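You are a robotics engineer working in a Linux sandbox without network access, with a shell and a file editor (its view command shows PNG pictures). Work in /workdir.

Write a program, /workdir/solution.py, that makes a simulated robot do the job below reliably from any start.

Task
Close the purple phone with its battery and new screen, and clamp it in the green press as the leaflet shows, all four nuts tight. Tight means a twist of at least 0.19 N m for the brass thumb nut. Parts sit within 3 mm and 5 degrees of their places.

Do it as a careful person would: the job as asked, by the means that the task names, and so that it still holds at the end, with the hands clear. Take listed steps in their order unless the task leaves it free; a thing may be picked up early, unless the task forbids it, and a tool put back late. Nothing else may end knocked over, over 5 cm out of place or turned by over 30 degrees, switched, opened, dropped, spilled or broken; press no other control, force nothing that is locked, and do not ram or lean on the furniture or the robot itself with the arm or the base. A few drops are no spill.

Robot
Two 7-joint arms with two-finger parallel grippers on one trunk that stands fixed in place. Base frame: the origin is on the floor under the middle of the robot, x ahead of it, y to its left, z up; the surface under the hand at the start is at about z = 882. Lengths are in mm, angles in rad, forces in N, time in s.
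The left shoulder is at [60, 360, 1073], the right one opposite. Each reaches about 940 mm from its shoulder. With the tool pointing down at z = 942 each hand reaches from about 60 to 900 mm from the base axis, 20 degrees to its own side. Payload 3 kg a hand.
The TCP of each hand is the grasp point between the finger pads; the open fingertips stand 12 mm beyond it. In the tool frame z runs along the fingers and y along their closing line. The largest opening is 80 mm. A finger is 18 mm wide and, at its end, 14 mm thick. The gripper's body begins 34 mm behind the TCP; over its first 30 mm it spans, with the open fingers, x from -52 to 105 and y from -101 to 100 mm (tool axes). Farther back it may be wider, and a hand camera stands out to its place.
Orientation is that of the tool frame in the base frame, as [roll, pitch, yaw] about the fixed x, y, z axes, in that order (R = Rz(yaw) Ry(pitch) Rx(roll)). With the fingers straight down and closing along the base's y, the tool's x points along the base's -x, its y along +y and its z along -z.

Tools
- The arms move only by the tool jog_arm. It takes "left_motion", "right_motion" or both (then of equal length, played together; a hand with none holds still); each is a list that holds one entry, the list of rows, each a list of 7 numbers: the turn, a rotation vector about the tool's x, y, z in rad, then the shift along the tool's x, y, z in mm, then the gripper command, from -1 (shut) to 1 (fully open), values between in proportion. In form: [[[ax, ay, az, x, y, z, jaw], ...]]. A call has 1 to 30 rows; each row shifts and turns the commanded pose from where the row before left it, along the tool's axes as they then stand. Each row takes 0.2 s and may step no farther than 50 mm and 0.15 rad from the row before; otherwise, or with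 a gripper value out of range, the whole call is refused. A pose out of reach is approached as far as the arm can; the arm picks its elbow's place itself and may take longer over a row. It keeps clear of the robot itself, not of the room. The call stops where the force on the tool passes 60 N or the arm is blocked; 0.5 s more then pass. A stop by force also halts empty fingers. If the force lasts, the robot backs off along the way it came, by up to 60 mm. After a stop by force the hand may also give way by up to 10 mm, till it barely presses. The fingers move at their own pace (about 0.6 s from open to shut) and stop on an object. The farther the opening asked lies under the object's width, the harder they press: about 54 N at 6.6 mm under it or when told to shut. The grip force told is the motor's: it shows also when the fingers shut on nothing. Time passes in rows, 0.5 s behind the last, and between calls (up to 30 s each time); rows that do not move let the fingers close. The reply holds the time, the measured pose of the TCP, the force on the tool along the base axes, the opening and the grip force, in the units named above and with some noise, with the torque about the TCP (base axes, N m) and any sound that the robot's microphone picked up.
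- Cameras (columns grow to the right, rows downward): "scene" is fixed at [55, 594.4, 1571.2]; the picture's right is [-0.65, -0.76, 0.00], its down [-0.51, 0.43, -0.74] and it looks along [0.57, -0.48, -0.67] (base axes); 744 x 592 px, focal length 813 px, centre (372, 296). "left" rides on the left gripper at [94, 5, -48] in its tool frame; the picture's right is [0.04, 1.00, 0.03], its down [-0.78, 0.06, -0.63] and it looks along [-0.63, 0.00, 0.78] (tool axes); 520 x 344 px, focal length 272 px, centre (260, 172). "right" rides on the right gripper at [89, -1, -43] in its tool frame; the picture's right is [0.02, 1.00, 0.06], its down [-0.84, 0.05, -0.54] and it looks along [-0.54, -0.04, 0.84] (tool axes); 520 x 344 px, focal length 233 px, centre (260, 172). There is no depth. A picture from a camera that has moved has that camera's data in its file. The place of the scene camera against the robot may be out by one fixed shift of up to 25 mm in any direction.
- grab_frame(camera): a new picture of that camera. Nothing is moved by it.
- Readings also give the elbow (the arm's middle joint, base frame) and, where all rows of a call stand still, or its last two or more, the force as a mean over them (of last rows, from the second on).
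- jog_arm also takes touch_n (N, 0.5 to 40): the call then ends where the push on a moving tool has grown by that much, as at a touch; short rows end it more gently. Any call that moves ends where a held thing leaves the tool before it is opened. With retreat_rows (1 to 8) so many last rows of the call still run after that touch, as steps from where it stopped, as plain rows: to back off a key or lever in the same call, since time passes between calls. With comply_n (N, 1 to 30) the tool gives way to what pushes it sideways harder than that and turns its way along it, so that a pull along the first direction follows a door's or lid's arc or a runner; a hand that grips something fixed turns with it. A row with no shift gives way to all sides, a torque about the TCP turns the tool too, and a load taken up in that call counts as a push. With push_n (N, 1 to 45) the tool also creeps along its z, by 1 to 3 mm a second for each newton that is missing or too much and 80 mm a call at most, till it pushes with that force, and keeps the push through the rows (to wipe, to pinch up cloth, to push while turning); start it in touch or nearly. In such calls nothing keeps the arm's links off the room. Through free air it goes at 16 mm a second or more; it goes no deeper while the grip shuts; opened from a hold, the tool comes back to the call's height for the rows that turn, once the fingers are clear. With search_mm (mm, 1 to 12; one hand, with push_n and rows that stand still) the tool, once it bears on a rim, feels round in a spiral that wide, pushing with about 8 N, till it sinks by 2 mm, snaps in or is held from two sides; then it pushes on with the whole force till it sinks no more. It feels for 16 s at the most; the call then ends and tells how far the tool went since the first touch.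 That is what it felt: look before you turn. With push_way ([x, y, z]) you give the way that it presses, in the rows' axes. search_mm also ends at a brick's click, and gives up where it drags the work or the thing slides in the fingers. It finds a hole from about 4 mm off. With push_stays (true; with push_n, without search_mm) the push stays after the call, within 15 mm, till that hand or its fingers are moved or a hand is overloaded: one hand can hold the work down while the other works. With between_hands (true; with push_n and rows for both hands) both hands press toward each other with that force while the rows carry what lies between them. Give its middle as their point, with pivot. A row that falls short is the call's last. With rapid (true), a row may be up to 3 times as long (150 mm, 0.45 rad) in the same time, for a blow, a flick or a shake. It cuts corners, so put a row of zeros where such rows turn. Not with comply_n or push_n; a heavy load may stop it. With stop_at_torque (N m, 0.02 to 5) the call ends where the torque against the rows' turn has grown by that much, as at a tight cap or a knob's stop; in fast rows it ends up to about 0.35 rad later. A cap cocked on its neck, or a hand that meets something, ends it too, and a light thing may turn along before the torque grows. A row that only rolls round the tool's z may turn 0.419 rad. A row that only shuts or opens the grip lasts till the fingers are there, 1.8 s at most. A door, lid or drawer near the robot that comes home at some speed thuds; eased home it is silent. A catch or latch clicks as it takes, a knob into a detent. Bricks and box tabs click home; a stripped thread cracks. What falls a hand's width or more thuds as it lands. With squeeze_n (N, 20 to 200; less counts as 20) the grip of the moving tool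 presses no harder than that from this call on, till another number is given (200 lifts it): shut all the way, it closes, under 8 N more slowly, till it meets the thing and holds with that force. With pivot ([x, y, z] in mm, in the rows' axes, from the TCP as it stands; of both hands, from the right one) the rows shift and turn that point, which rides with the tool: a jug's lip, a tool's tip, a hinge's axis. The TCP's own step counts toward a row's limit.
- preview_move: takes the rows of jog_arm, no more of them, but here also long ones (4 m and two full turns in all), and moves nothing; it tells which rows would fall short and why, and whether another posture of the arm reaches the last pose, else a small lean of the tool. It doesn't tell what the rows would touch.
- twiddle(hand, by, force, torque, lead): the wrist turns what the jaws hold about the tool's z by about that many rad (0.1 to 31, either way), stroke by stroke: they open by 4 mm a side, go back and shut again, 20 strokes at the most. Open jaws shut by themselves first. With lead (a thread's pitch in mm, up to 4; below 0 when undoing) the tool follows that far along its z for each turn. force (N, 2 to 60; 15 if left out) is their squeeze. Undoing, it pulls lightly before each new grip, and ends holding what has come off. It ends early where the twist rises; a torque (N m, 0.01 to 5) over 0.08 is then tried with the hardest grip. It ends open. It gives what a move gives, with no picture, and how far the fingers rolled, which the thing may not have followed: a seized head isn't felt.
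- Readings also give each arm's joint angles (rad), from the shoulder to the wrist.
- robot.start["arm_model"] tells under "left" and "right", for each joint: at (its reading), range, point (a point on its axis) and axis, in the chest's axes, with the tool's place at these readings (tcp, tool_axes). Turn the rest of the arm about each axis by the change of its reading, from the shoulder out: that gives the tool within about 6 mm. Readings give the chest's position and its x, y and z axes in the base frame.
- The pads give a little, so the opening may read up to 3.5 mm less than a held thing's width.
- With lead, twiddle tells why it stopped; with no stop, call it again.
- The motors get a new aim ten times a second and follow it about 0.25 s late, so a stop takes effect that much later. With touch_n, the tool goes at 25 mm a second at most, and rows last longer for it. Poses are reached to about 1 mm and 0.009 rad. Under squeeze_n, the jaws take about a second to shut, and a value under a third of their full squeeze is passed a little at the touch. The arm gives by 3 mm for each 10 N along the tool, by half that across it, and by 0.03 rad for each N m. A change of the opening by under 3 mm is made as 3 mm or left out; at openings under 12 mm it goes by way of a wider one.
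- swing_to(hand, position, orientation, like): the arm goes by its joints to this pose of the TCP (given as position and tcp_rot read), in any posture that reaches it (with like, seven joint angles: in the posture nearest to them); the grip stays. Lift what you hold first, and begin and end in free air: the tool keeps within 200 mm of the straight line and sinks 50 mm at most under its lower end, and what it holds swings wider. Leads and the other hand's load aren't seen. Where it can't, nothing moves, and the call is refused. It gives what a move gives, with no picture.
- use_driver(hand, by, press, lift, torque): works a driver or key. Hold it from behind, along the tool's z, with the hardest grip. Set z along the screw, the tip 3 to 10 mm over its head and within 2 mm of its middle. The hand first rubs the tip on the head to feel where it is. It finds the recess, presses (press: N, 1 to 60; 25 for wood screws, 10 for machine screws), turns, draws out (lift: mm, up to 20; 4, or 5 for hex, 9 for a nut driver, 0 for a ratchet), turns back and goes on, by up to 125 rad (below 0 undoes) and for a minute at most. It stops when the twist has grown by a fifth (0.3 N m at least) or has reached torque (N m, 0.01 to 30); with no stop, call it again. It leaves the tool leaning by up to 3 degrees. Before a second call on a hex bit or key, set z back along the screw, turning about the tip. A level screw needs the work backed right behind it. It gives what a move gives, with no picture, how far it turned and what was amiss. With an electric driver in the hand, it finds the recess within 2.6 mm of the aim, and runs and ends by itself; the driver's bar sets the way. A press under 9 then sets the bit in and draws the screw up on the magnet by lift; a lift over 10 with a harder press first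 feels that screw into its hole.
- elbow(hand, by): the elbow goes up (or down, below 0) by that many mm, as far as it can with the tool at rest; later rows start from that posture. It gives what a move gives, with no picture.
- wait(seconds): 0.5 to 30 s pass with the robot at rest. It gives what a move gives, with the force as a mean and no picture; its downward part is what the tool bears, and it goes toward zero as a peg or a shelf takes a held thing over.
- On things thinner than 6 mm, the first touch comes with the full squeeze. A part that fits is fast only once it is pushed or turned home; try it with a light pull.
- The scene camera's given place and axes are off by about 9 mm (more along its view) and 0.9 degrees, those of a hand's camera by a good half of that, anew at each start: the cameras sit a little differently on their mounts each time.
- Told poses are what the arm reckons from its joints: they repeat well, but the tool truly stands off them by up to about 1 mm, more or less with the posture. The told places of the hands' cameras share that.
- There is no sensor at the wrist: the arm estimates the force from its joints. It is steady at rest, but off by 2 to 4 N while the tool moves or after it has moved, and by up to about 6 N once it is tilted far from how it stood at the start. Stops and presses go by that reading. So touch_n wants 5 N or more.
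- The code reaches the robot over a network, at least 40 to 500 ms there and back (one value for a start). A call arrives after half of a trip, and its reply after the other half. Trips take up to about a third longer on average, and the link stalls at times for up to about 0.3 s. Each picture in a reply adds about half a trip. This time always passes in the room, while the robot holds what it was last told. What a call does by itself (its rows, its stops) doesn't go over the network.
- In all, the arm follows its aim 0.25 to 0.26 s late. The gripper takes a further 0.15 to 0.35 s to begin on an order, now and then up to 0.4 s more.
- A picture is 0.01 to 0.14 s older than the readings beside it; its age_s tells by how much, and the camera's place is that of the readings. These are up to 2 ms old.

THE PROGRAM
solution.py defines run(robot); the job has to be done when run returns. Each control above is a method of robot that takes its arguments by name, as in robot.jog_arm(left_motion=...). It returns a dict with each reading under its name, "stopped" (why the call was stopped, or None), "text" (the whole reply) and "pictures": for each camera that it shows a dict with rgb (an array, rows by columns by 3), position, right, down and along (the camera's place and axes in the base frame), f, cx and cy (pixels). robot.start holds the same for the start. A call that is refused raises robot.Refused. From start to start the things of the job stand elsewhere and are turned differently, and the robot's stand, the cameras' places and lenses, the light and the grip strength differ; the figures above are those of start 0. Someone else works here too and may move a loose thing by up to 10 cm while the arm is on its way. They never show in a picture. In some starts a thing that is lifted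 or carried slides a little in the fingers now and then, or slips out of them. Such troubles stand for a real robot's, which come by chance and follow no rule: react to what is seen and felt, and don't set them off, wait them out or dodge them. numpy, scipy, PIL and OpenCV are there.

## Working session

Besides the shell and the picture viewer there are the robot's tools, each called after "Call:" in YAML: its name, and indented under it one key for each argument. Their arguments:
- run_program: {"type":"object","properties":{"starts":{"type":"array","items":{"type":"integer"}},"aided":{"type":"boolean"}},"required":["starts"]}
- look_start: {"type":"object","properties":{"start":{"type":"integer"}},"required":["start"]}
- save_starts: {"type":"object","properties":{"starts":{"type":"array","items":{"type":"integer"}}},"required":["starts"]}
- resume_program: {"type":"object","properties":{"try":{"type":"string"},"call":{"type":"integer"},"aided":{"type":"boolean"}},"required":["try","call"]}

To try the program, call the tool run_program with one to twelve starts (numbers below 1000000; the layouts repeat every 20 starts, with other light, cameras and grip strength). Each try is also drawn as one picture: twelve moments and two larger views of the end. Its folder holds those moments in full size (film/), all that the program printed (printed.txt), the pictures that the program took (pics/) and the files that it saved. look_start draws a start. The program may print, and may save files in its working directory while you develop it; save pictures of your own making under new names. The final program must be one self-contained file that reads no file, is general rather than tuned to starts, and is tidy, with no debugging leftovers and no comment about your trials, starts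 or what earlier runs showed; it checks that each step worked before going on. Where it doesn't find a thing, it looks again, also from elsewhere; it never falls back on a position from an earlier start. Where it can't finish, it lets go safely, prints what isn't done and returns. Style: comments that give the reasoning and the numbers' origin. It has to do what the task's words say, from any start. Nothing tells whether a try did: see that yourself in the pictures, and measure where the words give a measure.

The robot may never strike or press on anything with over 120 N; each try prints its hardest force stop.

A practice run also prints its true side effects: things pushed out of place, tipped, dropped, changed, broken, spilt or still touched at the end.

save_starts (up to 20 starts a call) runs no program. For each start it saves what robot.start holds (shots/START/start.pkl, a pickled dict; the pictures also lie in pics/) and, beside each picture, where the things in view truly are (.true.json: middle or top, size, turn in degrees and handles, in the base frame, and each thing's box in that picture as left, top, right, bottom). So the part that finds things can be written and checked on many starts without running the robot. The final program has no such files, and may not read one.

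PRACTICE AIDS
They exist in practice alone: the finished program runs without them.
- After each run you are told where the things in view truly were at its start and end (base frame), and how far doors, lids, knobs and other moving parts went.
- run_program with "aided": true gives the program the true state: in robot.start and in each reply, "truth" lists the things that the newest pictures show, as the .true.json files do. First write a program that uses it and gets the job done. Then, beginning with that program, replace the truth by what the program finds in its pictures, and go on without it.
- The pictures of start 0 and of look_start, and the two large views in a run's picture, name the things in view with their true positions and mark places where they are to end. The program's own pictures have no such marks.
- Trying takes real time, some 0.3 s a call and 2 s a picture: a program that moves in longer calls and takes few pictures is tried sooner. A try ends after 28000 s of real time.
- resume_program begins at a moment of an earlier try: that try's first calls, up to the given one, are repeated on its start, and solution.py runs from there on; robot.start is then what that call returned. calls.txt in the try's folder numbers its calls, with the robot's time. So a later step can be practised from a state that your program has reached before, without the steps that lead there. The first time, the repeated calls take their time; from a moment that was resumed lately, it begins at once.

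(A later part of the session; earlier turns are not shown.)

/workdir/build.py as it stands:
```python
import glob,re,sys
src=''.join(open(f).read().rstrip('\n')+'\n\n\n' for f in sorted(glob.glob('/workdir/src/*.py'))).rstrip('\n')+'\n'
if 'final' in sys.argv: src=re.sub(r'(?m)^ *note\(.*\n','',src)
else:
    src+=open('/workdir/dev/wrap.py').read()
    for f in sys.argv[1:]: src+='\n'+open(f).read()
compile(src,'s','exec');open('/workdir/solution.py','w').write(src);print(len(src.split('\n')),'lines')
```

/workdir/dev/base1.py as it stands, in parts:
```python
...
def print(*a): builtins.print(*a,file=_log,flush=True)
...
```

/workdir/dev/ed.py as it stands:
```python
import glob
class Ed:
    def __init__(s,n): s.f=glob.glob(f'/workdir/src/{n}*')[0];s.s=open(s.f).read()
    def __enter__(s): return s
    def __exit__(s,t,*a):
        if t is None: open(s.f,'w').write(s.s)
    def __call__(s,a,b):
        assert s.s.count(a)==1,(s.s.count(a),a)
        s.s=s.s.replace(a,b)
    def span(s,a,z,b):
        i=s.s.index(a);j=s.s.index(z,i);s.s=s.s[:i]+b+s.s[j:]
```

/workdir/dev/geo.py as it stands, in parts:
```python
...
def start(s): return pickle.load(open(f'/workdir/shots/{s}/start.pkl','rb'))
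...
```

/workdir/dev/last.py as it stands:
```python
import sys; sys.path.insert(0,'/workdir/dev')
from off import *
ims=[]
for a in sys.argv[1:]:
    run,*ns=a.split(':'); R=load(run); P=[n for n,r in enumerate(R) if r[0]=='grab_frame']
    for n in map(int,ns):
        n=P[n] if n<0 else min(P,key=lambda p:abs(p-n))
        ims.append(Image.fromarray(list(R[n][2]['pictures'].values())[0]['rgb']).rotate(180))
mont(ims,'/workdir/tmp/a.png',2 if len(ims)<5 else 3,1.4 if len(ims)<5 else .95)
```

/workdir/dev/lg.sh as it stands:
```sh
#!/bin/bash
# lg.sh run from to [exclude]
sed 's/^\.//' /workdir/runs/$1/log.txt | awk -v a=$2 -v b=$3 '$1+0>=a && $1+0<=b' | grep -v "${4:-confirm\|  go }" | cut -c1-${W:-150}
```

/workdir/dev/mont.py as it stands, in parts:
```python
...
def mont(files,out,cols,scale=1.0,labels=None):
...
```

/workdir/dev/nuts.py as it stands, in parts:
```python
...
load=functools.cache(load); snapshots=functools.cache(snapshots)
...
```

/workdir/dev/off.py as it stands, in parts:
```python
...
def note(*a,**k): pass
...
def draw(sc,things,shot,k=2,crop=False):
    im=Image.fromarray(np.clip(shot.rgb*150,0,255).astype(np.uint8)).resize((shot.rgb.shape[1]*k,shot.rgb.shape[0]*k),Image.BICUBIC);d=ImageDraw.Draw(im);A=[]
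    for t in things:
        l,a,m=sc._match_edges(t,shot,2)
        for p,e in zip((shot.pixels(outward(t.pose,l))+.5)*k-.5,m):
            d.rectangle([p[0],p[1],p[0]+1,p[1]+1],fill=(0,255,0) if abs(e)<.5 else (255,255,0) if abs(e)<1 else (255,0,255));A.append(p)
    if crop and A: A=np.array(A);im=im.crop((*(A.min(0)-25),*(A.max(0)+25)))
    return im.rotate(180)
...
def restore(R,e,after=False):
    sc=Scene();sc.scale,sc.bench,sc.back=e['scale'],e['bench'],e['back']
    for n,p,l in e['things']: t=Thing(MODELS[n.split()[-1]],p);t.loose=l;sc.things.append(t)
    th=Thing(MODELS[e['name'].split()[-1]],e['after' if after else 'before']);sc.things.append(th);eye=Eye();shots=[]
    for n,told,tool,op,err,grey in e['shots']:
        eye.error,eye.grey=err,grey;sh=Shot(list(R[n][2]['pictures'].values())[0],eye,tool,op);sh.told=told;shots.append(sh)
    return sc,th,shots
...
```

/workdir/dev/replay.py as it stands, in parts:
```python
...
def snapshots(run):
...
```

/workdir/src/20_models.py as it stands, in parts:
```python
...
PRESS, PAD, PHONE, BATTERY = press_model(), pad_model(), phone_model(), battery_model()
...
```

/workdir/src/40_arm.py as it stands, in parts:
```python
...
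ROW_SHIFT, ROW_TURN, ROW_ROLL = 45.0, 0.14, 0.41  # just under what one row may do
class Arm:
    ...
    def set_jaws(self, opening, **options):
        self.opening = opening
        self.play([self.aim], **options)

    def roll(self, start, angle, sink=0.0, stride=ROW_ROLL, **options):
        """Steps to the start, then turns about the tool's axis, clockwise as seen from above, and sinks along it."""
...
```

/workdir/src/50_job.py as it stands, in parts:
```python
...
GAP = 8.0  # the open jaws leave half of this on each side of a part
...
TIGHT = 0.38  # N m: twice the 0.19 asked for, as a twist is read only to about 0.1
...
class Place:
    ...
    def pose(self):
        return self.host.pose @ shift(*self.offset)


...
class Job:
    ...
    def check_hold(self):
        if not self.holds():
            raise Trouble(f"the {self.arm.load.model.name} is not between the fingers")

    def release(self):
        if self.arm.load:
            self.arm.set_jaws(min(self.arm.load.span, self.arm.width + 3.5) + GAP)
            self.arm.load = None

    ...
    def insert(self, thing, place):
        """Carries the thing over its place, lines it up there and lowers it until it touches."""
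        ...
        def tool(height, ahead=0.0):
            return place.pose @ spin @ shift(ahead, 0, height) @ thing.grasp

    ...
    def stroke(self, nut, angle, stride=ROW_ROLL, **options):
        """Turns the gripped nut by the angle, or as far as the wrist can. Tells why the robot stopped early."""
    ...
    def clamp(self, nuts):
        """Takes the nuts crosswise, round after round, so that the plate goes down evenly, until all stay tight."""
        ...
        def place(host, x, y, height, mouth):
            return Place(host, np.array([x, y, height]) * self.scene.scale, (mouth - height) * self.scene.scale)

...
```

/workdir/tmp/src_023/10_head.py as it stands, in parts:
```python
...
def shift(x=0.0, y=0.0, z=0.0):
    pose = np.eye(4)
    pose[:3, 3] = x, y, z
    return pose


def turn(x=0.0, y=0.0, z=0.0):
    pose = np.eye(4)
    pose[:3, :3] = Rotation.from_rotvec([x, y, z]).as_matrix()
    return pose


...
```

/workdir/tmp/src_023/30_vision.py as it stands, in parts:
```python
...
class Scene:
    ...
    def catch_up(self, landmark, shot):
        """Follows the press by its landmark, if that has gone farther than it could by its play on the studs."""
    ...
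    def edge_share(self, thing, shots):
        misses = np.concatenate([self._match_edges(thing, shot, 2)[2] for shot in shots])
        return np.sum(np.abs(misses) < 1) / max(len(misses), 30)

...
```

View /workdir/tmp/a.png

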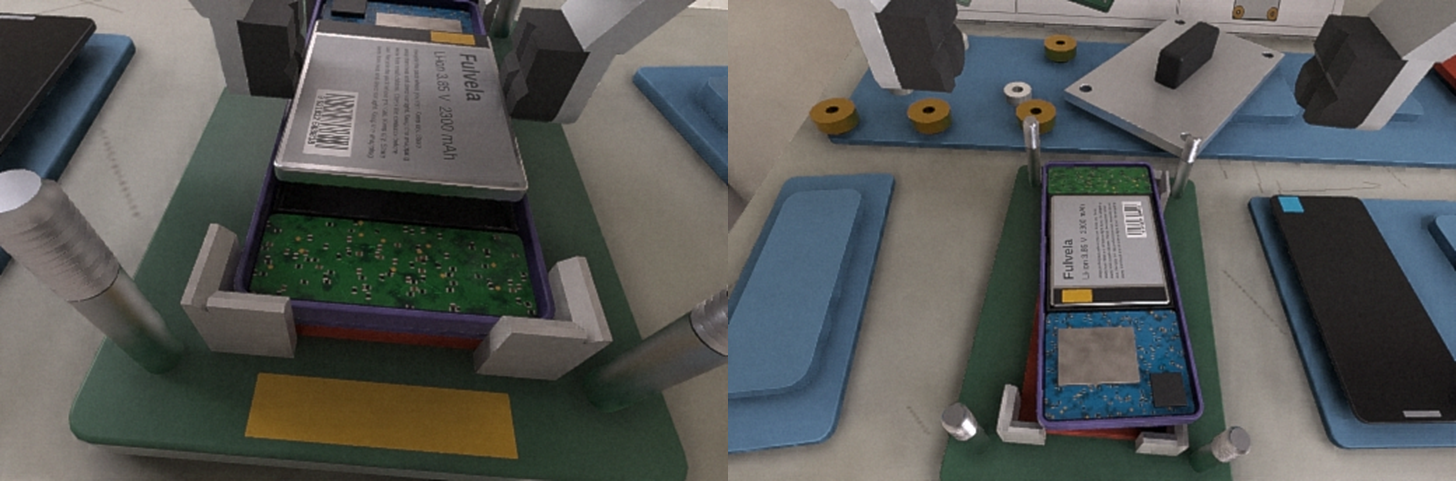

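```bash
cd /workdir && python dev/t30.py 025_start156 025_start150 | cut -c1-125; W=150 dev/lg.sh 025_start150 152 202 "confirm\|  go \|swing\|press\|  off\|STOP"; rm -f tmp/a.png; python dev/last.py 025_start150:161:163:167:192:194:198
```

```text
025_start156
435 0.18 T -0.17 -0.18 -0.18  0.15 -0.03 hand  -0.0  62.5   4.1   0.6 nut [ 0 63  4  0] pl [-0. -0. -0. -0.] F [ 0. -0.  0.]
439 0.18 T -0.03  0.06 -0.15  0.09 -0.09 hand  -0.1   1.5   3.6   0.6 nut [0 2 3 1] pl [-0. -0. -0. -0.] F [ 1. -0.  0.]
479 0.20 T  0.01 -0.05 -0.17  0.18 -0.02 hand  -0.1   6.1   3.6   0.8 nut [0 6 3 0] pl [-0. -0.  1. -0.] F [-0. -1.  1.]
483 0.31 T -0.02  0.05 -0.20  0.19 -0.12 hand  -0.2   1.0   3.7  -0.0 nut [0 2 3 0] pl [-0.  1.  3. -0.] F [1. 2. 1.]
487 0.34 T -0.12 -0.06 -0.01  0.22 -0.12 hand  -0.1   1.8   3.8  -0.0 nut [0 2 4 0] pl [-0.  1.  3. -0.] F [1. 2. 0.]
497 0.46 T -0.02  0.06 -0.31  0.34 -0.12 hand  -0.0   0.9   3.3   0.8 nut [0 0 3 0] pl [-0. -0. -0. -0.] F [ 0. -1.  0.]
514 0.24 T -0.13 -0.11 -0.09  0.11 -0.13 hand  -0.0  40.3   3.8   0.5 nut [ 0 40  4  0] pl [-0. -0. -0. -0.] F [ 0. -0.  0.]
524 0.44 T -0.15 -0.12 -0.20  0.28 -0.16 hand  -0.1   1.3   3.7   0.6 nut [0 2 2 0] pl [-0. -0.  2. -0.] F [ 2. -1. -0.]
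534 0.36 T -0.05  0.02 -0.04  0.28 -0.08 hand  -0.1   0.6   4.0   0.7 nut [0 1 2 0] pl [-0.  1.  1. -0.] F [ 2.  3. -0.]
538 0.42 T -0.08 -0.04 -0.25  0.29 -0.13 hand  -0.1  37.8   3.4  -0.0 nut [0 4 2 0] pl [-0.  3.  2. -0.] F [2. 2. 0.]
549 0.33 T -0.15 -0.15 -0.31  0.22 -0.11 hand  -0.1   1.1   3.6   0.6 nut [0 2 2 0] pl [-0. -0. -0. -0.] F [ 1. -0.  0.]
553 0.38 T -0.11 -0.01 -0.26  0.38  0.00 hand  -0.0   0.3   3.7   0.6 nut [0 2 3 0] pl [-0. -0.  1. -0.] F [-1. -0. -0.]
557 0.43 T  0.00 -0.01 -0.22  0.37 -0.06 hand  -0.1   1.5   3.7   0.6 nut [0 3 2 0] pl [-0.  2.  1. -0.] F [-1. -1.  1.]
568 0.37 T -0.06 -0.22 -0.16  0.26 -0.11 hand  -0.0  12.3   3.8   0.6 nut [ 0 11  3  0] pl [-0. -0.  1. -0.] F [-0.  0.  1.]
572 0.38 T -0.11 -0.11 -0.02  0.26 -0.12 hand  -0.1   0.7   3.6   0.6 nut [0 1 3 0] pl [-1.  1.  1. -0.] F [-1.  2.  1.]
576 0.35 T -0.12 -0.01 -0.27  0.20 -0.15 hand  -0.2   0.1   3.7   1.0 nut [0 1 3 1] pl [-0. -0.  3. -0.] F [-1.  3. -0.]
586 0.40 T -0.09  0.10  0.06  0.30 -0.10 hand  -0.3   0.1   3.8   0.7 nut [0 1 3 1] pl [-0.  1.  3. -0.] F [ 1. -4.  2.]
596 0.43 T  0.02  0.17  0.24  0.39 -0.04 hand  -0.3   5.0   3.8   1.0 nut [0 6 3 0] pl [-0.  4.  1. -0.] F [2. 3. 1.]
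025_start150
431 0.31 T -0.17  0.06 -0.11  0.23 -0.08 hand  -0.0   0.4   3.5   0.1 nut [0 1 3 0] pl [-0. -0. -0. -0.] F [-4.  2.  5.]
441 0.45 T  0.00 -0.03 -0.23  0.43 -0.02 hand  -0.1  53.1   3.5   0.7 nut [ 0 52  3  0] pl [-0. -0.  1. -0.] F [ 2. -0.  0.]
472 0.20 T -0.17  0.14 -0.06  0.00 -0.20 hand  -0.1  -0.2   4.1  -0.0 nut [0 0 4 0] pl [-0. -0. -0. -0.] F [-5.  0.  3.]
482 0.70 T  0.06  0.01  0.30  0.54 -0.16 hand  -0.1  60.4   3.4   0.1 nut [ 0 58  4  0] pl [-0.  2.  1. -0.] F [5. 2. 0.]
492 0.60 T  0.12  0.36 -0.05  0.45 -0.15 hand  -0.1  -0.3   4.1   0.6 nut [0 0 4 0] pl [-0. -0. -0. -0.] F [ 1. -2.  0.]
505 0.06 T -0.25 -0.12 -0.28 -0.03 -0.09 hand  -0.0   1.2   3.7   0.3 nut [0 1 3 0] pl [-0. -0. -0. -0.] F [-7.  1.  4.]
509 0.49 T -0.09  0.15  0.06  0.43 -0.06 hand  -0.0   0.3   4.1  -0.0 nut [0 0 4 0] pl [-0. -0.  1. -1.] F [-0. -0.  1.]
519 0.28 T -0.05  0.25 -0.44  0.15 -0.13 hand  -0.1   0.5   3.2   0.9 nut [0 1 3 0] pl [-0.  1. -0. -0.] F [ 2. -1. -0.]
523 0.59 T -0.13 -0.24 -0.41  0.47 -0.12 hand  -0.0   0.7   2.9   1.0 nut [0 2 3 0] pl [-0. -0. -0. -0.] F [-2. -1.  2.]
152 236   inspect 0.96 [0.77 0.87] [-0.4 1.6 1.3 -0.0 -0.0 0.0] TRUE 302 166 921 h11 t0
152 236 ADD spacer
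154 238   grasp <515.2 213.0 893.8 h0.0 t0.0> clear 10.91 room 100.04 merit 9.97
156 240   lies [0.91, 0.95] <514.8 212.9 881.5 h-0.0 t0.0> TRUE 515 213 881 h11 t0
157 243   short 0.23 [-0.3 0.1 -0.2 0.3 1.6 -2.2] [-0.7 0.6 1.7]
158 244   gripped 18.00 19.36 36.50
161 250   held 0.97 [-0.0 0.1 0.3 -0.0 -0.0 -0.0] 18.00 36.60 TRUE 444 86 968 h12 t1
163 251   held 0.90 [-0.0 0.2 -0.3 -0.0 -0.0 -0.0] 18.00 36.90 TRUE 444 87 938 h13 t0
164 254   down 14.71 [-0.4 1.1 -14.7 -0.5 -2.6 -0.5] [-0.4 0.3 -0.4] 18.00
167 256   held 0.90 [-0.0 -0.2 -0.0 0.0 -0.0 -0.0] 18.00 36.20 TRUE 444 87 938 h13 t0
168 258   down 14.78 [-0.3 0.5 -14.8 -0.5 -0.6 0.1] [-0.4 -1.0 -0.8] 18.00
171 260   held 0.94 [-0.0 0.2 0.2 -0.0 -0.0 -0.0] 18.00 36.10 TRUE 444 86 938 h13 t0
172 263   down 14.94 [-1.7 0.2 -14.9 -0.5 -0.6 0.5] [-1.5 1.8 0.8] 18.00
175 265   held 0.90 [-0.0 -0.4 0.2 0.0 0.0 0.0] 18.00 36.10 TRUE 444 86 938 h13 t1
176 268   down 14.02 [1.4 -0.5 -14.0 -0.5 -0.6 -0.6] [-1.4 0.9 0.6] 18.00
177 269 TROUBLE the spacer does not go in
179 276   aside <402.3 -99.8 901.5 h1.9 t0.1> 0.17 TRUE 302 166 921 h11 t0
183 281 ADD spacer
185 284   grasp <401.9 -99.9 900.7 h1.9 t0.0> clear 0.28 room 221.44 merit 2.10
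187 286   lies [0.95, 0.95] <401.7 -99.9 888.1 h1.9 t0.0> TRUE 402 -100 888 h13 t0
188 288   short -0.38 [0.4 0.1 0.4 1.4 4.7 1.4] [-0.4 0.5 1.3]
189 290   gripped 18.00 19.36 36.90
192 295   held 0.80 [-0.0 -0.1 0.1 0.0 -0.0 0.0] 18.00 37.10 TRUE 443 86 969 h13 t0
194 297   held 0.77 [-0.0 0.0 0.1 -0.0 -0.0 0.0] 18.00 37.00 TRUE 443 86 939 h13 t0
195 299   down 14.31 [0.8 -0.0 -14.3 -1.7 -1.7 0.1] [-0.5 1.3 0.0] 18.00
198 301   held 0.77 [-0.0 0.2 -0.4 -0.0 -0.0 -0.0] 18.00 37.20 TRUE 443 86 939 h13 t0
199 305   down -0.46 [0.7 0.1 0.5 -1.7 -1.7 0.3] [-1.3 1.2 0.7] 18.00
```

View /workdir/tmp/a.png

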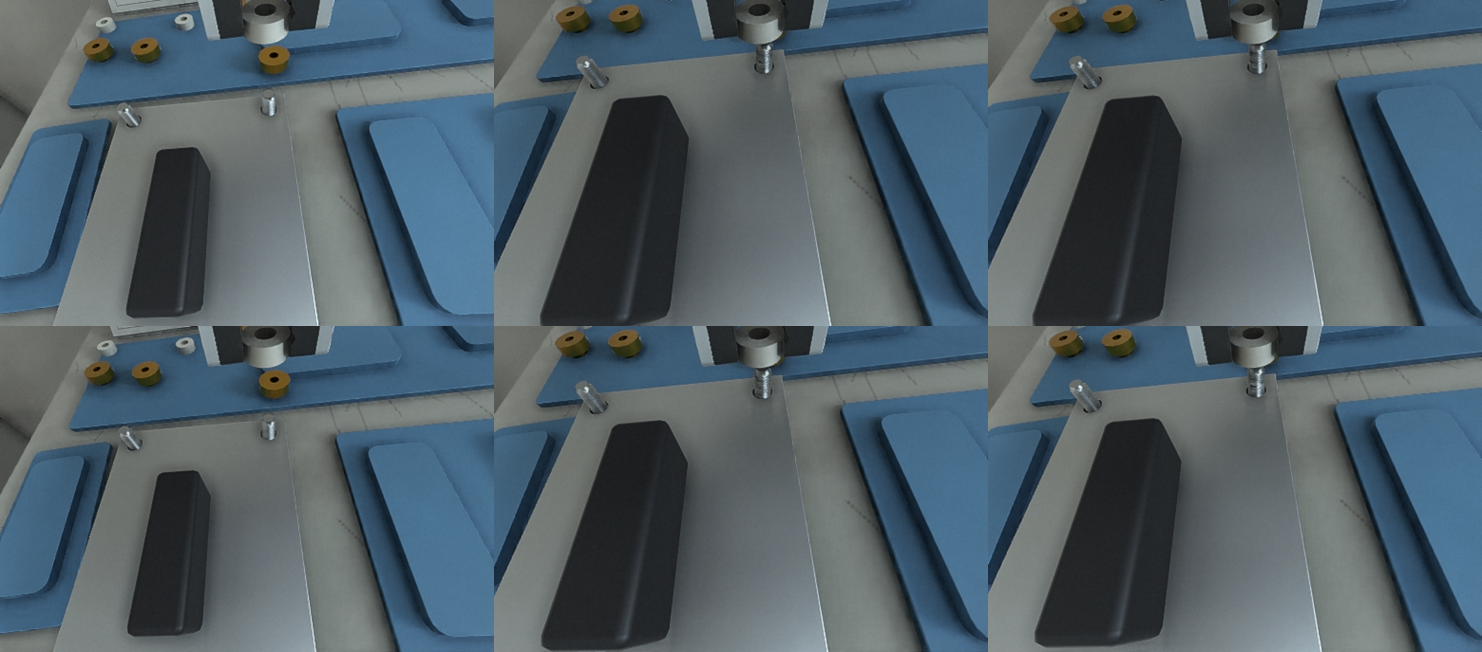

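```bash
cd /workdir && W=150 dev/lg.sh 025_start150 108 235 | grep "press\|ADD\|down\|inspect" | cut -c1-125; cat > dev/t37.py <<'E'
from nuts import *
run=sys.argv[1];R=load(run);ims=[]
for n in map(int,sys.argv[2:]):
    e=[e for e in snapshots(run) if e['n']==n and e['name']=='press'][-1]
    sc,th,shots=restore(R,e,True);ims.append(draw(sc,[th],shots[0],3,True))
ims=[i.resize((740,int(i.height*740/i.width))) for i in ims]
mont(ims,'/workdir/tmp/a.png',2,1)
E
cat dev/mont.py
```

```text
111 168   press 0.88 [-0.1 -0.2 0.0 0.0 -0.0 0.5] <371.0 125.8 876.5 h1.1 t0.2> TRUE 371 126 876 h1 t0
113 170   press 0.95 [0.2 0.1 0.0 -0.0 0.0 -0.3] <371.2 125.9 876.5 h1.0 t0.2> TRUE 371 126 876 h1 t0
114 172   down 1.52 [-0.5 -0.4 -1.5 2.5 1.3 -1.6] [-1.8 -2.9 8.3] 56.90
118 177   caught press 0.89 [-0.1 -0.1 0.0 -0.0 -0.0 0.5]
118 177   press 0.89 [-0.1 -0.1 0.0 -0.0 -0.0 0.5] <371.1 125.8 876.5 h1.1 t0.2> TRUE 371 126 876 h1 t0
118 177   inspect 0.97 [1.00 1.00] [0.2 -0.6 2.5 -2.9 6.6 -2.9] TRUE 372 125 908 h1 t0
118 177 ADD pressure plate
127 191   press 0.94 [-0.1 0.1 -0.0 -0.0 -0.0 -0.5] <371.0 126.0 876.5 h1.0 t0.2> TRUE 371 126 876 h1 t0
129 193   press 0.83 [-0.2 0.1 -0.0 -0.0 -0.0 0.5] <370.9 126.0 876.5 h1.1 t0.2> TRUE 371 126 876 h1 t0
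130 197   down 1.95 [-0.5 -0.1 -2.0 0.6 0.8 -1.1] [-1.6 -1.3 3.5] 19.40
134 202   caught press 0.81 [-0.1 -0.0 -0.0 0.0 -0.0 -0.9]
134 202   press 0.82 [-0.1 -0.0 -0.0 0.0 -0.0 -1.1] <370.8 126.0 876.5 h1.0 t0.2> TRUE 371 126 876 h1 t0
134 202   inspect 0.93 [0.92 0.93] [0.6 -0.1 1.9 -1.8 -0.5 2.1] TRUE 372 126 913 h1 t0
134 202 ADD spacer
145 226   press 0.87 [0.3 -0.2 0.0 -0.0 0.0 1.6] <371.1 125.8 876.5 h1.1 t0.2> TRUE 371 126 876 h1 t0
147 228   press 0.91 [0.2 0.1 0.0 -0.0 0.0 0.1] <371.3 125.9 876.6 h1.1 t0.2> TRUE 371 126 876 h1 t0
148 231   down 0.14 [-0.4 0.7 -0.1 -1.7 -3.3 -1.9] [-0.1 0.7 5.4] 18.00
152 236   caught pressure plate 0.76 [1.9 -0.1 0.0 0.0 -0.0 11.3]
152 236   press 0.38 [-0.2 -0.1 -0.0 0.0 -0.0 0.1] <372.9 125.7 876.6 h1.8 t0.2> TRUE 371 126 876 h1 t0
152 236   inspect 0.96 [0.77 0.87] [-0.4 1.6 1.3 -0.0 -0.0 0.0] TRUE 302 166 921 h11 t0
152 236 ADD spacer
161 250   press 0.60 [-0.1 0.1 -0.0 -0.0 -0.0 1.4] <372.8 125.8 876.6 h1.8 t0.2> TRUE 371 126 876 h1 t0
163 251   press 0.50 [-0.1 0.2 -0.0 -0.0 -0.0 1.6] <372.7 126.0 876.6 h1.9 t0.2> TRUE 371 126 876 h1 t0
164 254   down 14.71 [-0.4 1.1 -14.7 -0.5 -2.6 -0.5] [-0.4 0.3 -0.4] 18.00
167 256   press 0.50 [-0.1 0.1 -0.0 -0.0 0.0 0.6] <372.6 126.1 876.6 h2.0 t0.2> TRUE 371 126 876 h1 t0
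168 258   down 14.78 [-0.3 0.5 -14.8 -0.5 -0.6 0.1] [-0.4 -1.0 -0.8] 18.00
171 260   press 0.47 [-0.0 0.0 -0.0 -0.0 0.0 0.4] <372.6 126.1 876.6 h2.0 t0.2> TRUE 371 126 876 h1 t0
172 263   down 14.94 [-1.7 0.2 -14.9 -0.5 -0.6 0.5] [-1.5 1.8 0.8] 18.00
175 265   press 0.53 [0.1 -0.1 -0.0 0.0 0.0 -1.1] <372.7 126.0 876.6 h1.9 t0.2> TRUE 371 126 876 h1 t0
176 268   down 14.02 [1.4 -0.5 -14.0 -0.5 -0.6 -0.6] [-1.4 0.9 0.6] 18.00
183 281   caught pressure plate 0.75 [0.4 -0.1 0.0 0.0 -0.0 -3.7]
183 281   press 0.45 [-0.3 -0.1 -0.0 -0.0 -0.0 0.8] <372.3 125.9 876.6 h2.0 t0.2> TRUE 371 126 876 h1 t0
183 281 ADD spacer
192 295   press 0.60 [0.0 -0.0 -0.0 0.0 0.0 -0.4] <372.3 125.9 876.6 h1.9 t0.2> TRUE 371 126 876 h1 t0
194 297   press 0.59 [0.1 -0.1 -0.0 -0.0 0.0 -0.7] <372.4 125.8 876.6 h1.9 t0.2> TRUE 371 126 876 h1 t0
195 299   down 14.31 [0.8 -0.0 -14.3 -1.7 -1.7 0.1] [-0.5 1.3 0.0] 18.00
198 301   press 0.56 [-0.1 -0.0 -0.0 -0.0 0.0 0.2] <372.3 125.7 876.6 h1.9 t0.2> TRUE 371 126 876 h1 t0
199 305   down -0.46 [0.7 0.1 0.5 -1.7 -1.7 0.3] [-1.3 1.2 0.7] 18.00
203 309   caught pressure plate 0.88 [0.4 0.3 0.0 0.0 -0.0 -2.6]
203 309   press 0.44 [-0.4 0.3 -0.0 -0.0 -0.0 -0.4] <371.9 126.0 876.6 h1.9 t0.2> TRUE 371 126 876 h1 t0
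203 309   inspect 0.90 [0.43 0.77] [-0.1 -0.5 0.8 -0.0 -0.0 -0.0] TRUE 442 86 921 h13 t0
203 309 ADD spacer
214 330   press 0.78 [-0.5 0.5 -0.0 0.0 -0.0 -4.7] <371.4 126.5 876.6 h1.6 t0.2> TRUE 371 126 876 h1 t0
216 332   press 0.93 [-0.0 -0.1 -0.0 0.0 -0.0 -0.6] <371.3 126.4 876.6 h1.6 t0.2> TRUE 371 126 876 h1 t0
217 335   down -0.28 [-0.4 -0.1 0.3 0.6 -2.7 0.1] [-0.1 1.7 4.7] 18.00
221 340   caught pressure plate 0.84 [1.1 -0.2 0.0 0.0 -0.0 4.6]
221 340   press 0.67 [0.1 0.1 0.0 -0.0 -0.0 -1.8] <371.4 126.5 876.6 h1.5 t0.2> TRUE 371 126 876 h1 t0
221 340   inspect 0.96 [0.48 0.87] [-0.1 0.7 1.3 -0.0 -0.0 -0.0] TRUE 303 84 921 h-11 t0
221 340 ADD spacer
230 355   press 0.62 [-0.0 -0.1 0.0 0.0 -0.0 -1.0] <371.4 126.4 876.6 h1.4 t0.2> TRUE 371 126 876 h1 t0
232 356   press 0.33 [-0.1 -0.2 0.0 0.0 -0.0 -1.9] <371.3 126.2 876.6 h1.3 t0.2> TRUE 371 126 876 h1 t0
233 359   down 0.07 [-0.6 0.1 -0.1 1.4 -1.7 -6.5] [-2.3 -0.1 4.4] 18.40
import sys
from PIL import Image, ImageDraw
def mont(files,out,cols,scale=1.0,labels=None):
    ims=[Image.open(f).convert('RGB') if isinstance(f,str) else f for f in files]
    ims=[i.resize((int(i.width*scale),int(i.height*scale)),Image.LANCZOS) for i in ims]
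    w=max(i.width for i in ims);h=max(i.height for i in ims)
    rows=(len(ims)+cols-1)//cols
    M=Image.new('RGB',(w*cols,h*rows))
    for k,i in enumerate(ims):
        M.paste(i,((k%cols)*w,(k//cols)*h))
        if labels: ImageDraw.Draw(M).text(((k%cols)*w+3,(k//cols)*h+3),str(labels[k]),fill=(255,255,0))
    M.save(out)
if __name__=='__main__':
    mont(sys.argv[4:],sys.argv[1],int(sys.argv[2]),float(sys.argv[3]),[f.split('/')[-1] for f in sys.argv[4:]])
```

```bash
cd /workdir && cp -r src tmp/src_025 && python - <<'E'
import sys; sys.path.insert(0,'dev')
from ed import Ed
with Ed(30) as r:
    r("landmark.model.length / 2 > 2.5","landmark.model.length / 2 > 3.5")
with Ed(50) as r:
    r("""        self.scene.catch_up(self.landmark, shot)
        return shot""","""        if self.scene.edge_share(self.press, [shot]) < 0.6:
            self.scene.catch_up(self.landmark, shot)
        return shot""")
    r("""        if self.arm.load:
            self.arm.set_jaws(min(self.arm.load.span, self.arm.width + 3.5) + GAP)
            self.arm.load = None
""","""        arm = self.arm
        if arm.load:
            span = min(arm.load.span, arm.width + 3.5)
            if arm.load.model is BATTERY:  # the fingers slip off the phone's rim, and must not pinch its sides then
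                span = max(span, PHONE.width * self.scene.scale)
            arm.set_jaws(span + GAP)
            arm.load = None
""")
    r("""        def tool(height, ahead=0.0):
            return place.pose @ spin @ shift(ahead, 0, height) @ thing.grasp""","""        def tool(height, offset=(0, 0)):
            return place.pose @ spin @ shift(*offset, height) @ thing.grasp""")
    r("""        for ahead in (0, 0, 1.3, -1.3):  # the jaws centre it sideways, so a miss is most likely a lengthwise one
""","""        # The jaws centre it sideways, so a miss is most likely a lengthwise one.
        for offset in ((0, 0), (0, 0), (1.3, 0), (-1.3, 0), (0, 1.3), (0, -1.3)):
""")
    r('note("  off", ahead,','note("  off", offset,')
    r("tool(place.depth + 3, ahead), tool(end - 2, ahead)","tool(place.depth + 3, offset), tool(end - 2, offset)")
    r("def stroke(self, nut, angle, stride=ROW_ROLL, **options):","def stroke(self, nut, angle, stride=ROW_ROLL, bear_down=False, **options):")
    r("""toward its axis
""","""toward its axis
        if bear_down:
            start[2, 3] = arm.pose[2, 3] - BEAR_DOWN
""")
    r.span("            # Slowly, as the arm stops late","    def clamp(",'''            # Slowly, as the arm stops late. And only as far as one call goes, since each counts
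            # the torque's growth anew, on top of what the grip itself has put on.
            growth, height = min(max(0.36 + idle - arm.torque, 0.15), 0.4), arm.pose[2, 3]
            stopped = self.stroke(nut, 1.15, 0.04, bear_down=True, stop_at_torque=growth)
            if stopped:  # the stop has eased the arm; load it again to read the twist at rest
                self.stroke(nut, 0.08, 0.03, bear_down=True)
            self.check_hold()
            held = arm.torque
            self.release()
            # The reading's error goes with the way that the wrist last turned, so its zero is taken after a like turn.
            arm.roll(shift(z=height - arm.aim[2, 3]) @ arm.aim, 0.02)
            nut.twist = held - arm.torque if stopped else 0.0
            note("  twist", nut.twist, nut.turned / 2 / np.pi, truth=nut, level=nut.twist < 0.19)
            if nut.twist > TIGHT:
                return
            arm.roll(arm.aim, -0.02)

''')
    r("AMPLE = 0.48","BEAR_DOWN = 7.0  # the arm's give at 23 N; by its weight alone the press may slide round from 0.3 N m on\nAMPLE = 0.48")
E
cat > dev/t30.py <<'E'
import sys,glob,pickle,numpy as np,os
def load(d):
    f=open(d+'/rec.pkl','rb');R=[]
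    while 1:
        try:R.append(pickle.load(f))
        except EOFError:return R
w=lambda a:(a+180)%360-180
for d in sys.argv[1:]:
    R=load('runs/'+d);print(d);free=[]
    for n,(name,k,r) in enumerate(R):
        if 0<k.get('stop_at_torque',0)<=0.4:
            h='left' if 'left_motion' in k else 'right'
            if not r['stopped']: free.append(round(r[h+'_ft_torque'][2]-R[n+2][2][h+'_ft_torque'][2],2));continue
            rs=[R[m][2] for m in range(n-2,n+4)]
            p=np.array(r[h+'_position'])
            yaw=np.degrees([x[h+'_tcp_rot'][2] for x in rs]);T=np.array([x[h+'_ft_torque'][2] for x in rs])
            def ty(x,nm):
                c=[t for t in x.get('truth') or [] if t['name'].endswith(nm)]
                return min(c,key=lambda t:np.linalg.norm(np.subtract(t['centre'][:2],p[:2])))['yaw'] if c else 0
            N=np.array([ty(x,'nut') for x in rs]);P=np.array([ty(x,'plate') for x in rs])
            F=np.array(rs[3][h+'_ft_force'])-rs[5][h+'_ft_force']
            print(n,'%.2f'%(T[3]-T[5]),'T',' '.join('%d'%round(t*100) for t in T),'hand',' '.join('%.1f'%-t for t in w(np.diff(yaw))[1:]),'nut',-w(N[-1]-N[0]).astype(int),'pl',-w(P[-1]-P[0]).astype(int),'Fz %.0f dz %.1f'%(F[2],rs[3][h+'_position'][2]-rs[1][h+'_position'][2]))
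    print('free',free)
E
python build.py; grep -h "  press\|caught\|  nut " runs/025_start140/log.txt | awk '{for(i=1;i<=NF;i++) if($i=="TRUE" && $3=="press"){s=$(i+1)" "$(i+2); if(s!=l) print $1,s; l=s}}' | tr '\n' ';'; grep -h "caught" runs/025_start140/log.txt | tail -16 | cut -c1-90
```

```text
1620 lines
45 477 179;.379 635   caught pressure plate 0.98 [1.2 -0.7 0.0 0.0 -0.0 -6.9]
.404 695   caught pressure plate 0.99 [1.0 -1.0 -0.0 -0.0 0.0 12.8]
.419 734   caught pressure plate 0.96 [-0.1 -1.1 0.0 0.0 -0.0 -7.2]
.434 774   caught pressure plate 0.98 [-0.7 -0.8 0.0 -0.0 -0.0 -2.3]
.449 814   caught pressure plate 0.98 [-0.7 -0.8 0.0 0.0 -0.0 -8.7]
.464 855   caught pressure plate 0.97 [-0.5 -0.2 0.0 0.0 -0.0 -12.9]
.479 894   caught pressure plate 0.96 [-0.6 -1.4 0.0 0.0 -0.0 -20.0]
.494 934   caught pressure plate 0.96 [-1.0 -0.4 0.0 -0.0 -0.0 3.9]
.509 973   caught pressure plate 0.96 [0.2 0.8 -0.0 -0.0 0.0 2.3]
.524 1013   caught pressure plate 0.98 [0.8 -1.2 0.0 0.0 -0.0 -1.1]
.541 1047   caught pressure plate 0.99 [0.1 0.0 0.0 -0.0 -0.0 -4.0]
.559 1073   caught pressure plate 0.96 [-0.6 0.2 -0.0 0.0 0.0 -8.1]
.576 1107   caught pressure plate 0.96 [-0.1 -1.6 0.0 0.0 -0.0 -6.7]
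.594 1137   caught pressure plate 0.96 [-0.8 -0.2 0.0 0.0 -0.0 -11.2]
.604 1148   caught pressure plate 0.94 [-0.6 -0.8 0.0 -0.0 -0.0 -11.4]
.618 1167   caught pressure plate 0.98 [-0.5 -1.4 0.0 0.0 -0.0 -12.9]
```

```bash
cd /workdir && python build.py && python dev/lint.py; wc -l solution.py src/*.py; cat dev/t30.py; grep -n "bear_down\|BEAR_DOWN" src/*.py
```

```text
1620 lines
unused candidates {'score'}
never used __getattr__
long 894         note("  swing", self.side, self.reading("joint angles"), step_between(pose, self.pose) * [1, 1, 1, 1e3, 1e3, 1e3], level=1)
long 1057             note("  cal", min(scene.edge_share(press, [shot]) for shot in shots), len(lined_up), step_between(np.eye(4), arm.eye.error) * [1, 1, 1, 1e3, 1e3, 1e3], scene.scale * 100, press.pose, level=len(shots) < 6)
long 1087         note("  press", scene.edge_share(press, [shot]), step_between(before, press.pose) * [1, 1, 1, 1e3, 1e3, 1e3], press.pose, truth=press)
long 1155         note("  grasp", thing.pose @ thing.grasp, "clear", scene.clearance(outward(thing.pose @ thing.grasp, hand_points(thing.span + GAP)), others), "room", scene.room(outward(thing.pose @ thing.grasp, hand_points(thing.span + GAP))), "merit", merit((thing.grasp, thing.span)))
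long 1192             note("  lies", [round(scene.edge_share(thing, [shot]), 2).item() for shot in shots], thing.pose, truth=thing)
long 1312         note("  held", share, step_between(before, thing.pose) * [1, 1, 1, 1e3, 1e3, 1e3], self.arm.width, self.arm.reading("finger_force"), truth=thing)
long 1317             note("  host", scene.edge_share(host, [shot]), step_between(self.press.pose, host.pose) * [1, 1, 1, 1e3, 1e3, 1e3], truth=host)
long 1339             note("  down", short, step_between(tool(end), arm.pose) * [1, 1, 1, 1e3, 1e3, 1e3], arm.reading("ft_force"), arm.width)
long 1353         note("  inspect", share, self.scene.colour_match(seen, shot), step_between(thing.pose, seen.pose) * [1, 1, 1, 1e3, 1e3, 1e3], truth=seen)
long 1409         note("  stroke", angle, nut.turned / 2 / np.pi, bool(stopped), arm.pose, arm.reading("ft_force"), arm.wrist, arm.width, truth=nut, level=1)
long 1576     if isinstance(a, (np.ndarray, tuple)) and np.ndim(a): return "[" + " ".join("%.1f" % x if len(a) > 2 else "%.2f" % x for x in a) + "]"
long 1593             q["pictures"] = {c: dict(p, rgb=cv2.imencode(".png", np.asarray(p["rgb"]))[1].tobytes()) for c, p in q["pictures"].items()}
long 1597             r = getattr(s._r, name)(**k); _D["n"] += 1; _D["t"] = r.get("time", _D["t"]); _D["truth"] = r.get("truth") or _D["truth"]
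long 1601             if r.get("stopped"): note("  STOP", r["stopped"][:150], level="as was asked" in r["stopped"] or "torque grew" in r["stopped"])
long 1615     e = dict(n=_D["n"], who=_sys._getframe(1).f_code.co_name, name=th.model.name, before=th.pose, doubt=doubt, a=a, k=k, scale=s.scale, bench=s.bench, back=s.back, things=[(t.model.name, t.pose, t.loose) for t in s.things if t is not th], shots=[(x.n, x.told, x.tool, x.opening, x.eye.error, x.eye.grey) for x in shots])
  1619 solution.py
    85 src/10_head.py
   210 src/20_models.py
   465 src/30_vision.py
   158 src/40_arm.py
   649 src/50_job.py
  3186 total
import sys,glob,pickle,numpy as np,os
def load(d):
    f=open(d+'/rec.pkl','rb');R=[]
    while 1:
        try:R.append(pickle.load(f))
        except EOFError:return R
w=lambda a:(a+180)%360-180
for d in sys.argv[1:]:
    R=load('runs/'+d);print(d);free=[]
    for n,(name,k,r) in enumerate(R):
        if 0<k.get('stop_at_torque',0)<=0.4:
            h='left' if 'left_motion' in k else 'right'
            if not r['stopped']: free.append(round(r[h+'_ft_torque'][2]-R[n+2][2][h+'_ft_torque'][2],2));continue
            rs=[R[m][2] for m in range(n-2,n+4)]
            p=np.array(r[h+'_position'])
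            yaw=np.degrees([x[h+'_tcp_rot'][2] for x in rs]);T=np.array([x[h+'_ft_torque'][2] for x in rs])
            def ty(x,nm):
                c=[t for t in x.get('truth') or [] if t['name'].endswith(nm)]
                return min(c,key=lambda t:np.linalg.norm(np.subtract(t['centre'][:2],p[:2])))['yaw'] if c else 0
            N=np.array([ty(x,'nut') for x in rs]);P=np.array([ty(x,'plate') for x in rs])
            F=np.array(rs[3][h+'_ft_force'])-rs[5][h+'_ft_force']
            print(n,'%.2f'%(T[3]-T[5]),'T',' '.join('%d'%round(t*100) for t in T),'hand',' '.join('%.1f'%-t for t in w(np.diff(yaw))[1:]),'nut',-w(N[-1]-N[0]).astype(int),'pl',-w(P[-1]-P[0]).astype(int),'Fz %.0f dz %.1f'%(F[2],rs[3][h+'_position'][2]-rs[1][h+'_position'][2]))
    print('free',free)
src/50_job.py:30:BEAR_DOWN = 7.0  # the arm's give at 23 N; by its weight alone the press may slide round from 0.3 N m on
src/50_job.py:481:    def stroke(self, nut, angle, stride=ROW_ROLL, bear_down=False, **options):
src/50_job.py:487:        if bear_down:
src/50_job.py:488:            start[2, 3] = arm.pose[2, 3] - BEAR_DOWN
src/50_job.py:566:            stopped = self.stroke(nut, 1.15, 0.04, bear_down=True, stop_at_torque=growth)
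src/50_job.py:568:                self.stroke(nut, 0.08, 0.03, bear_down=True)
```

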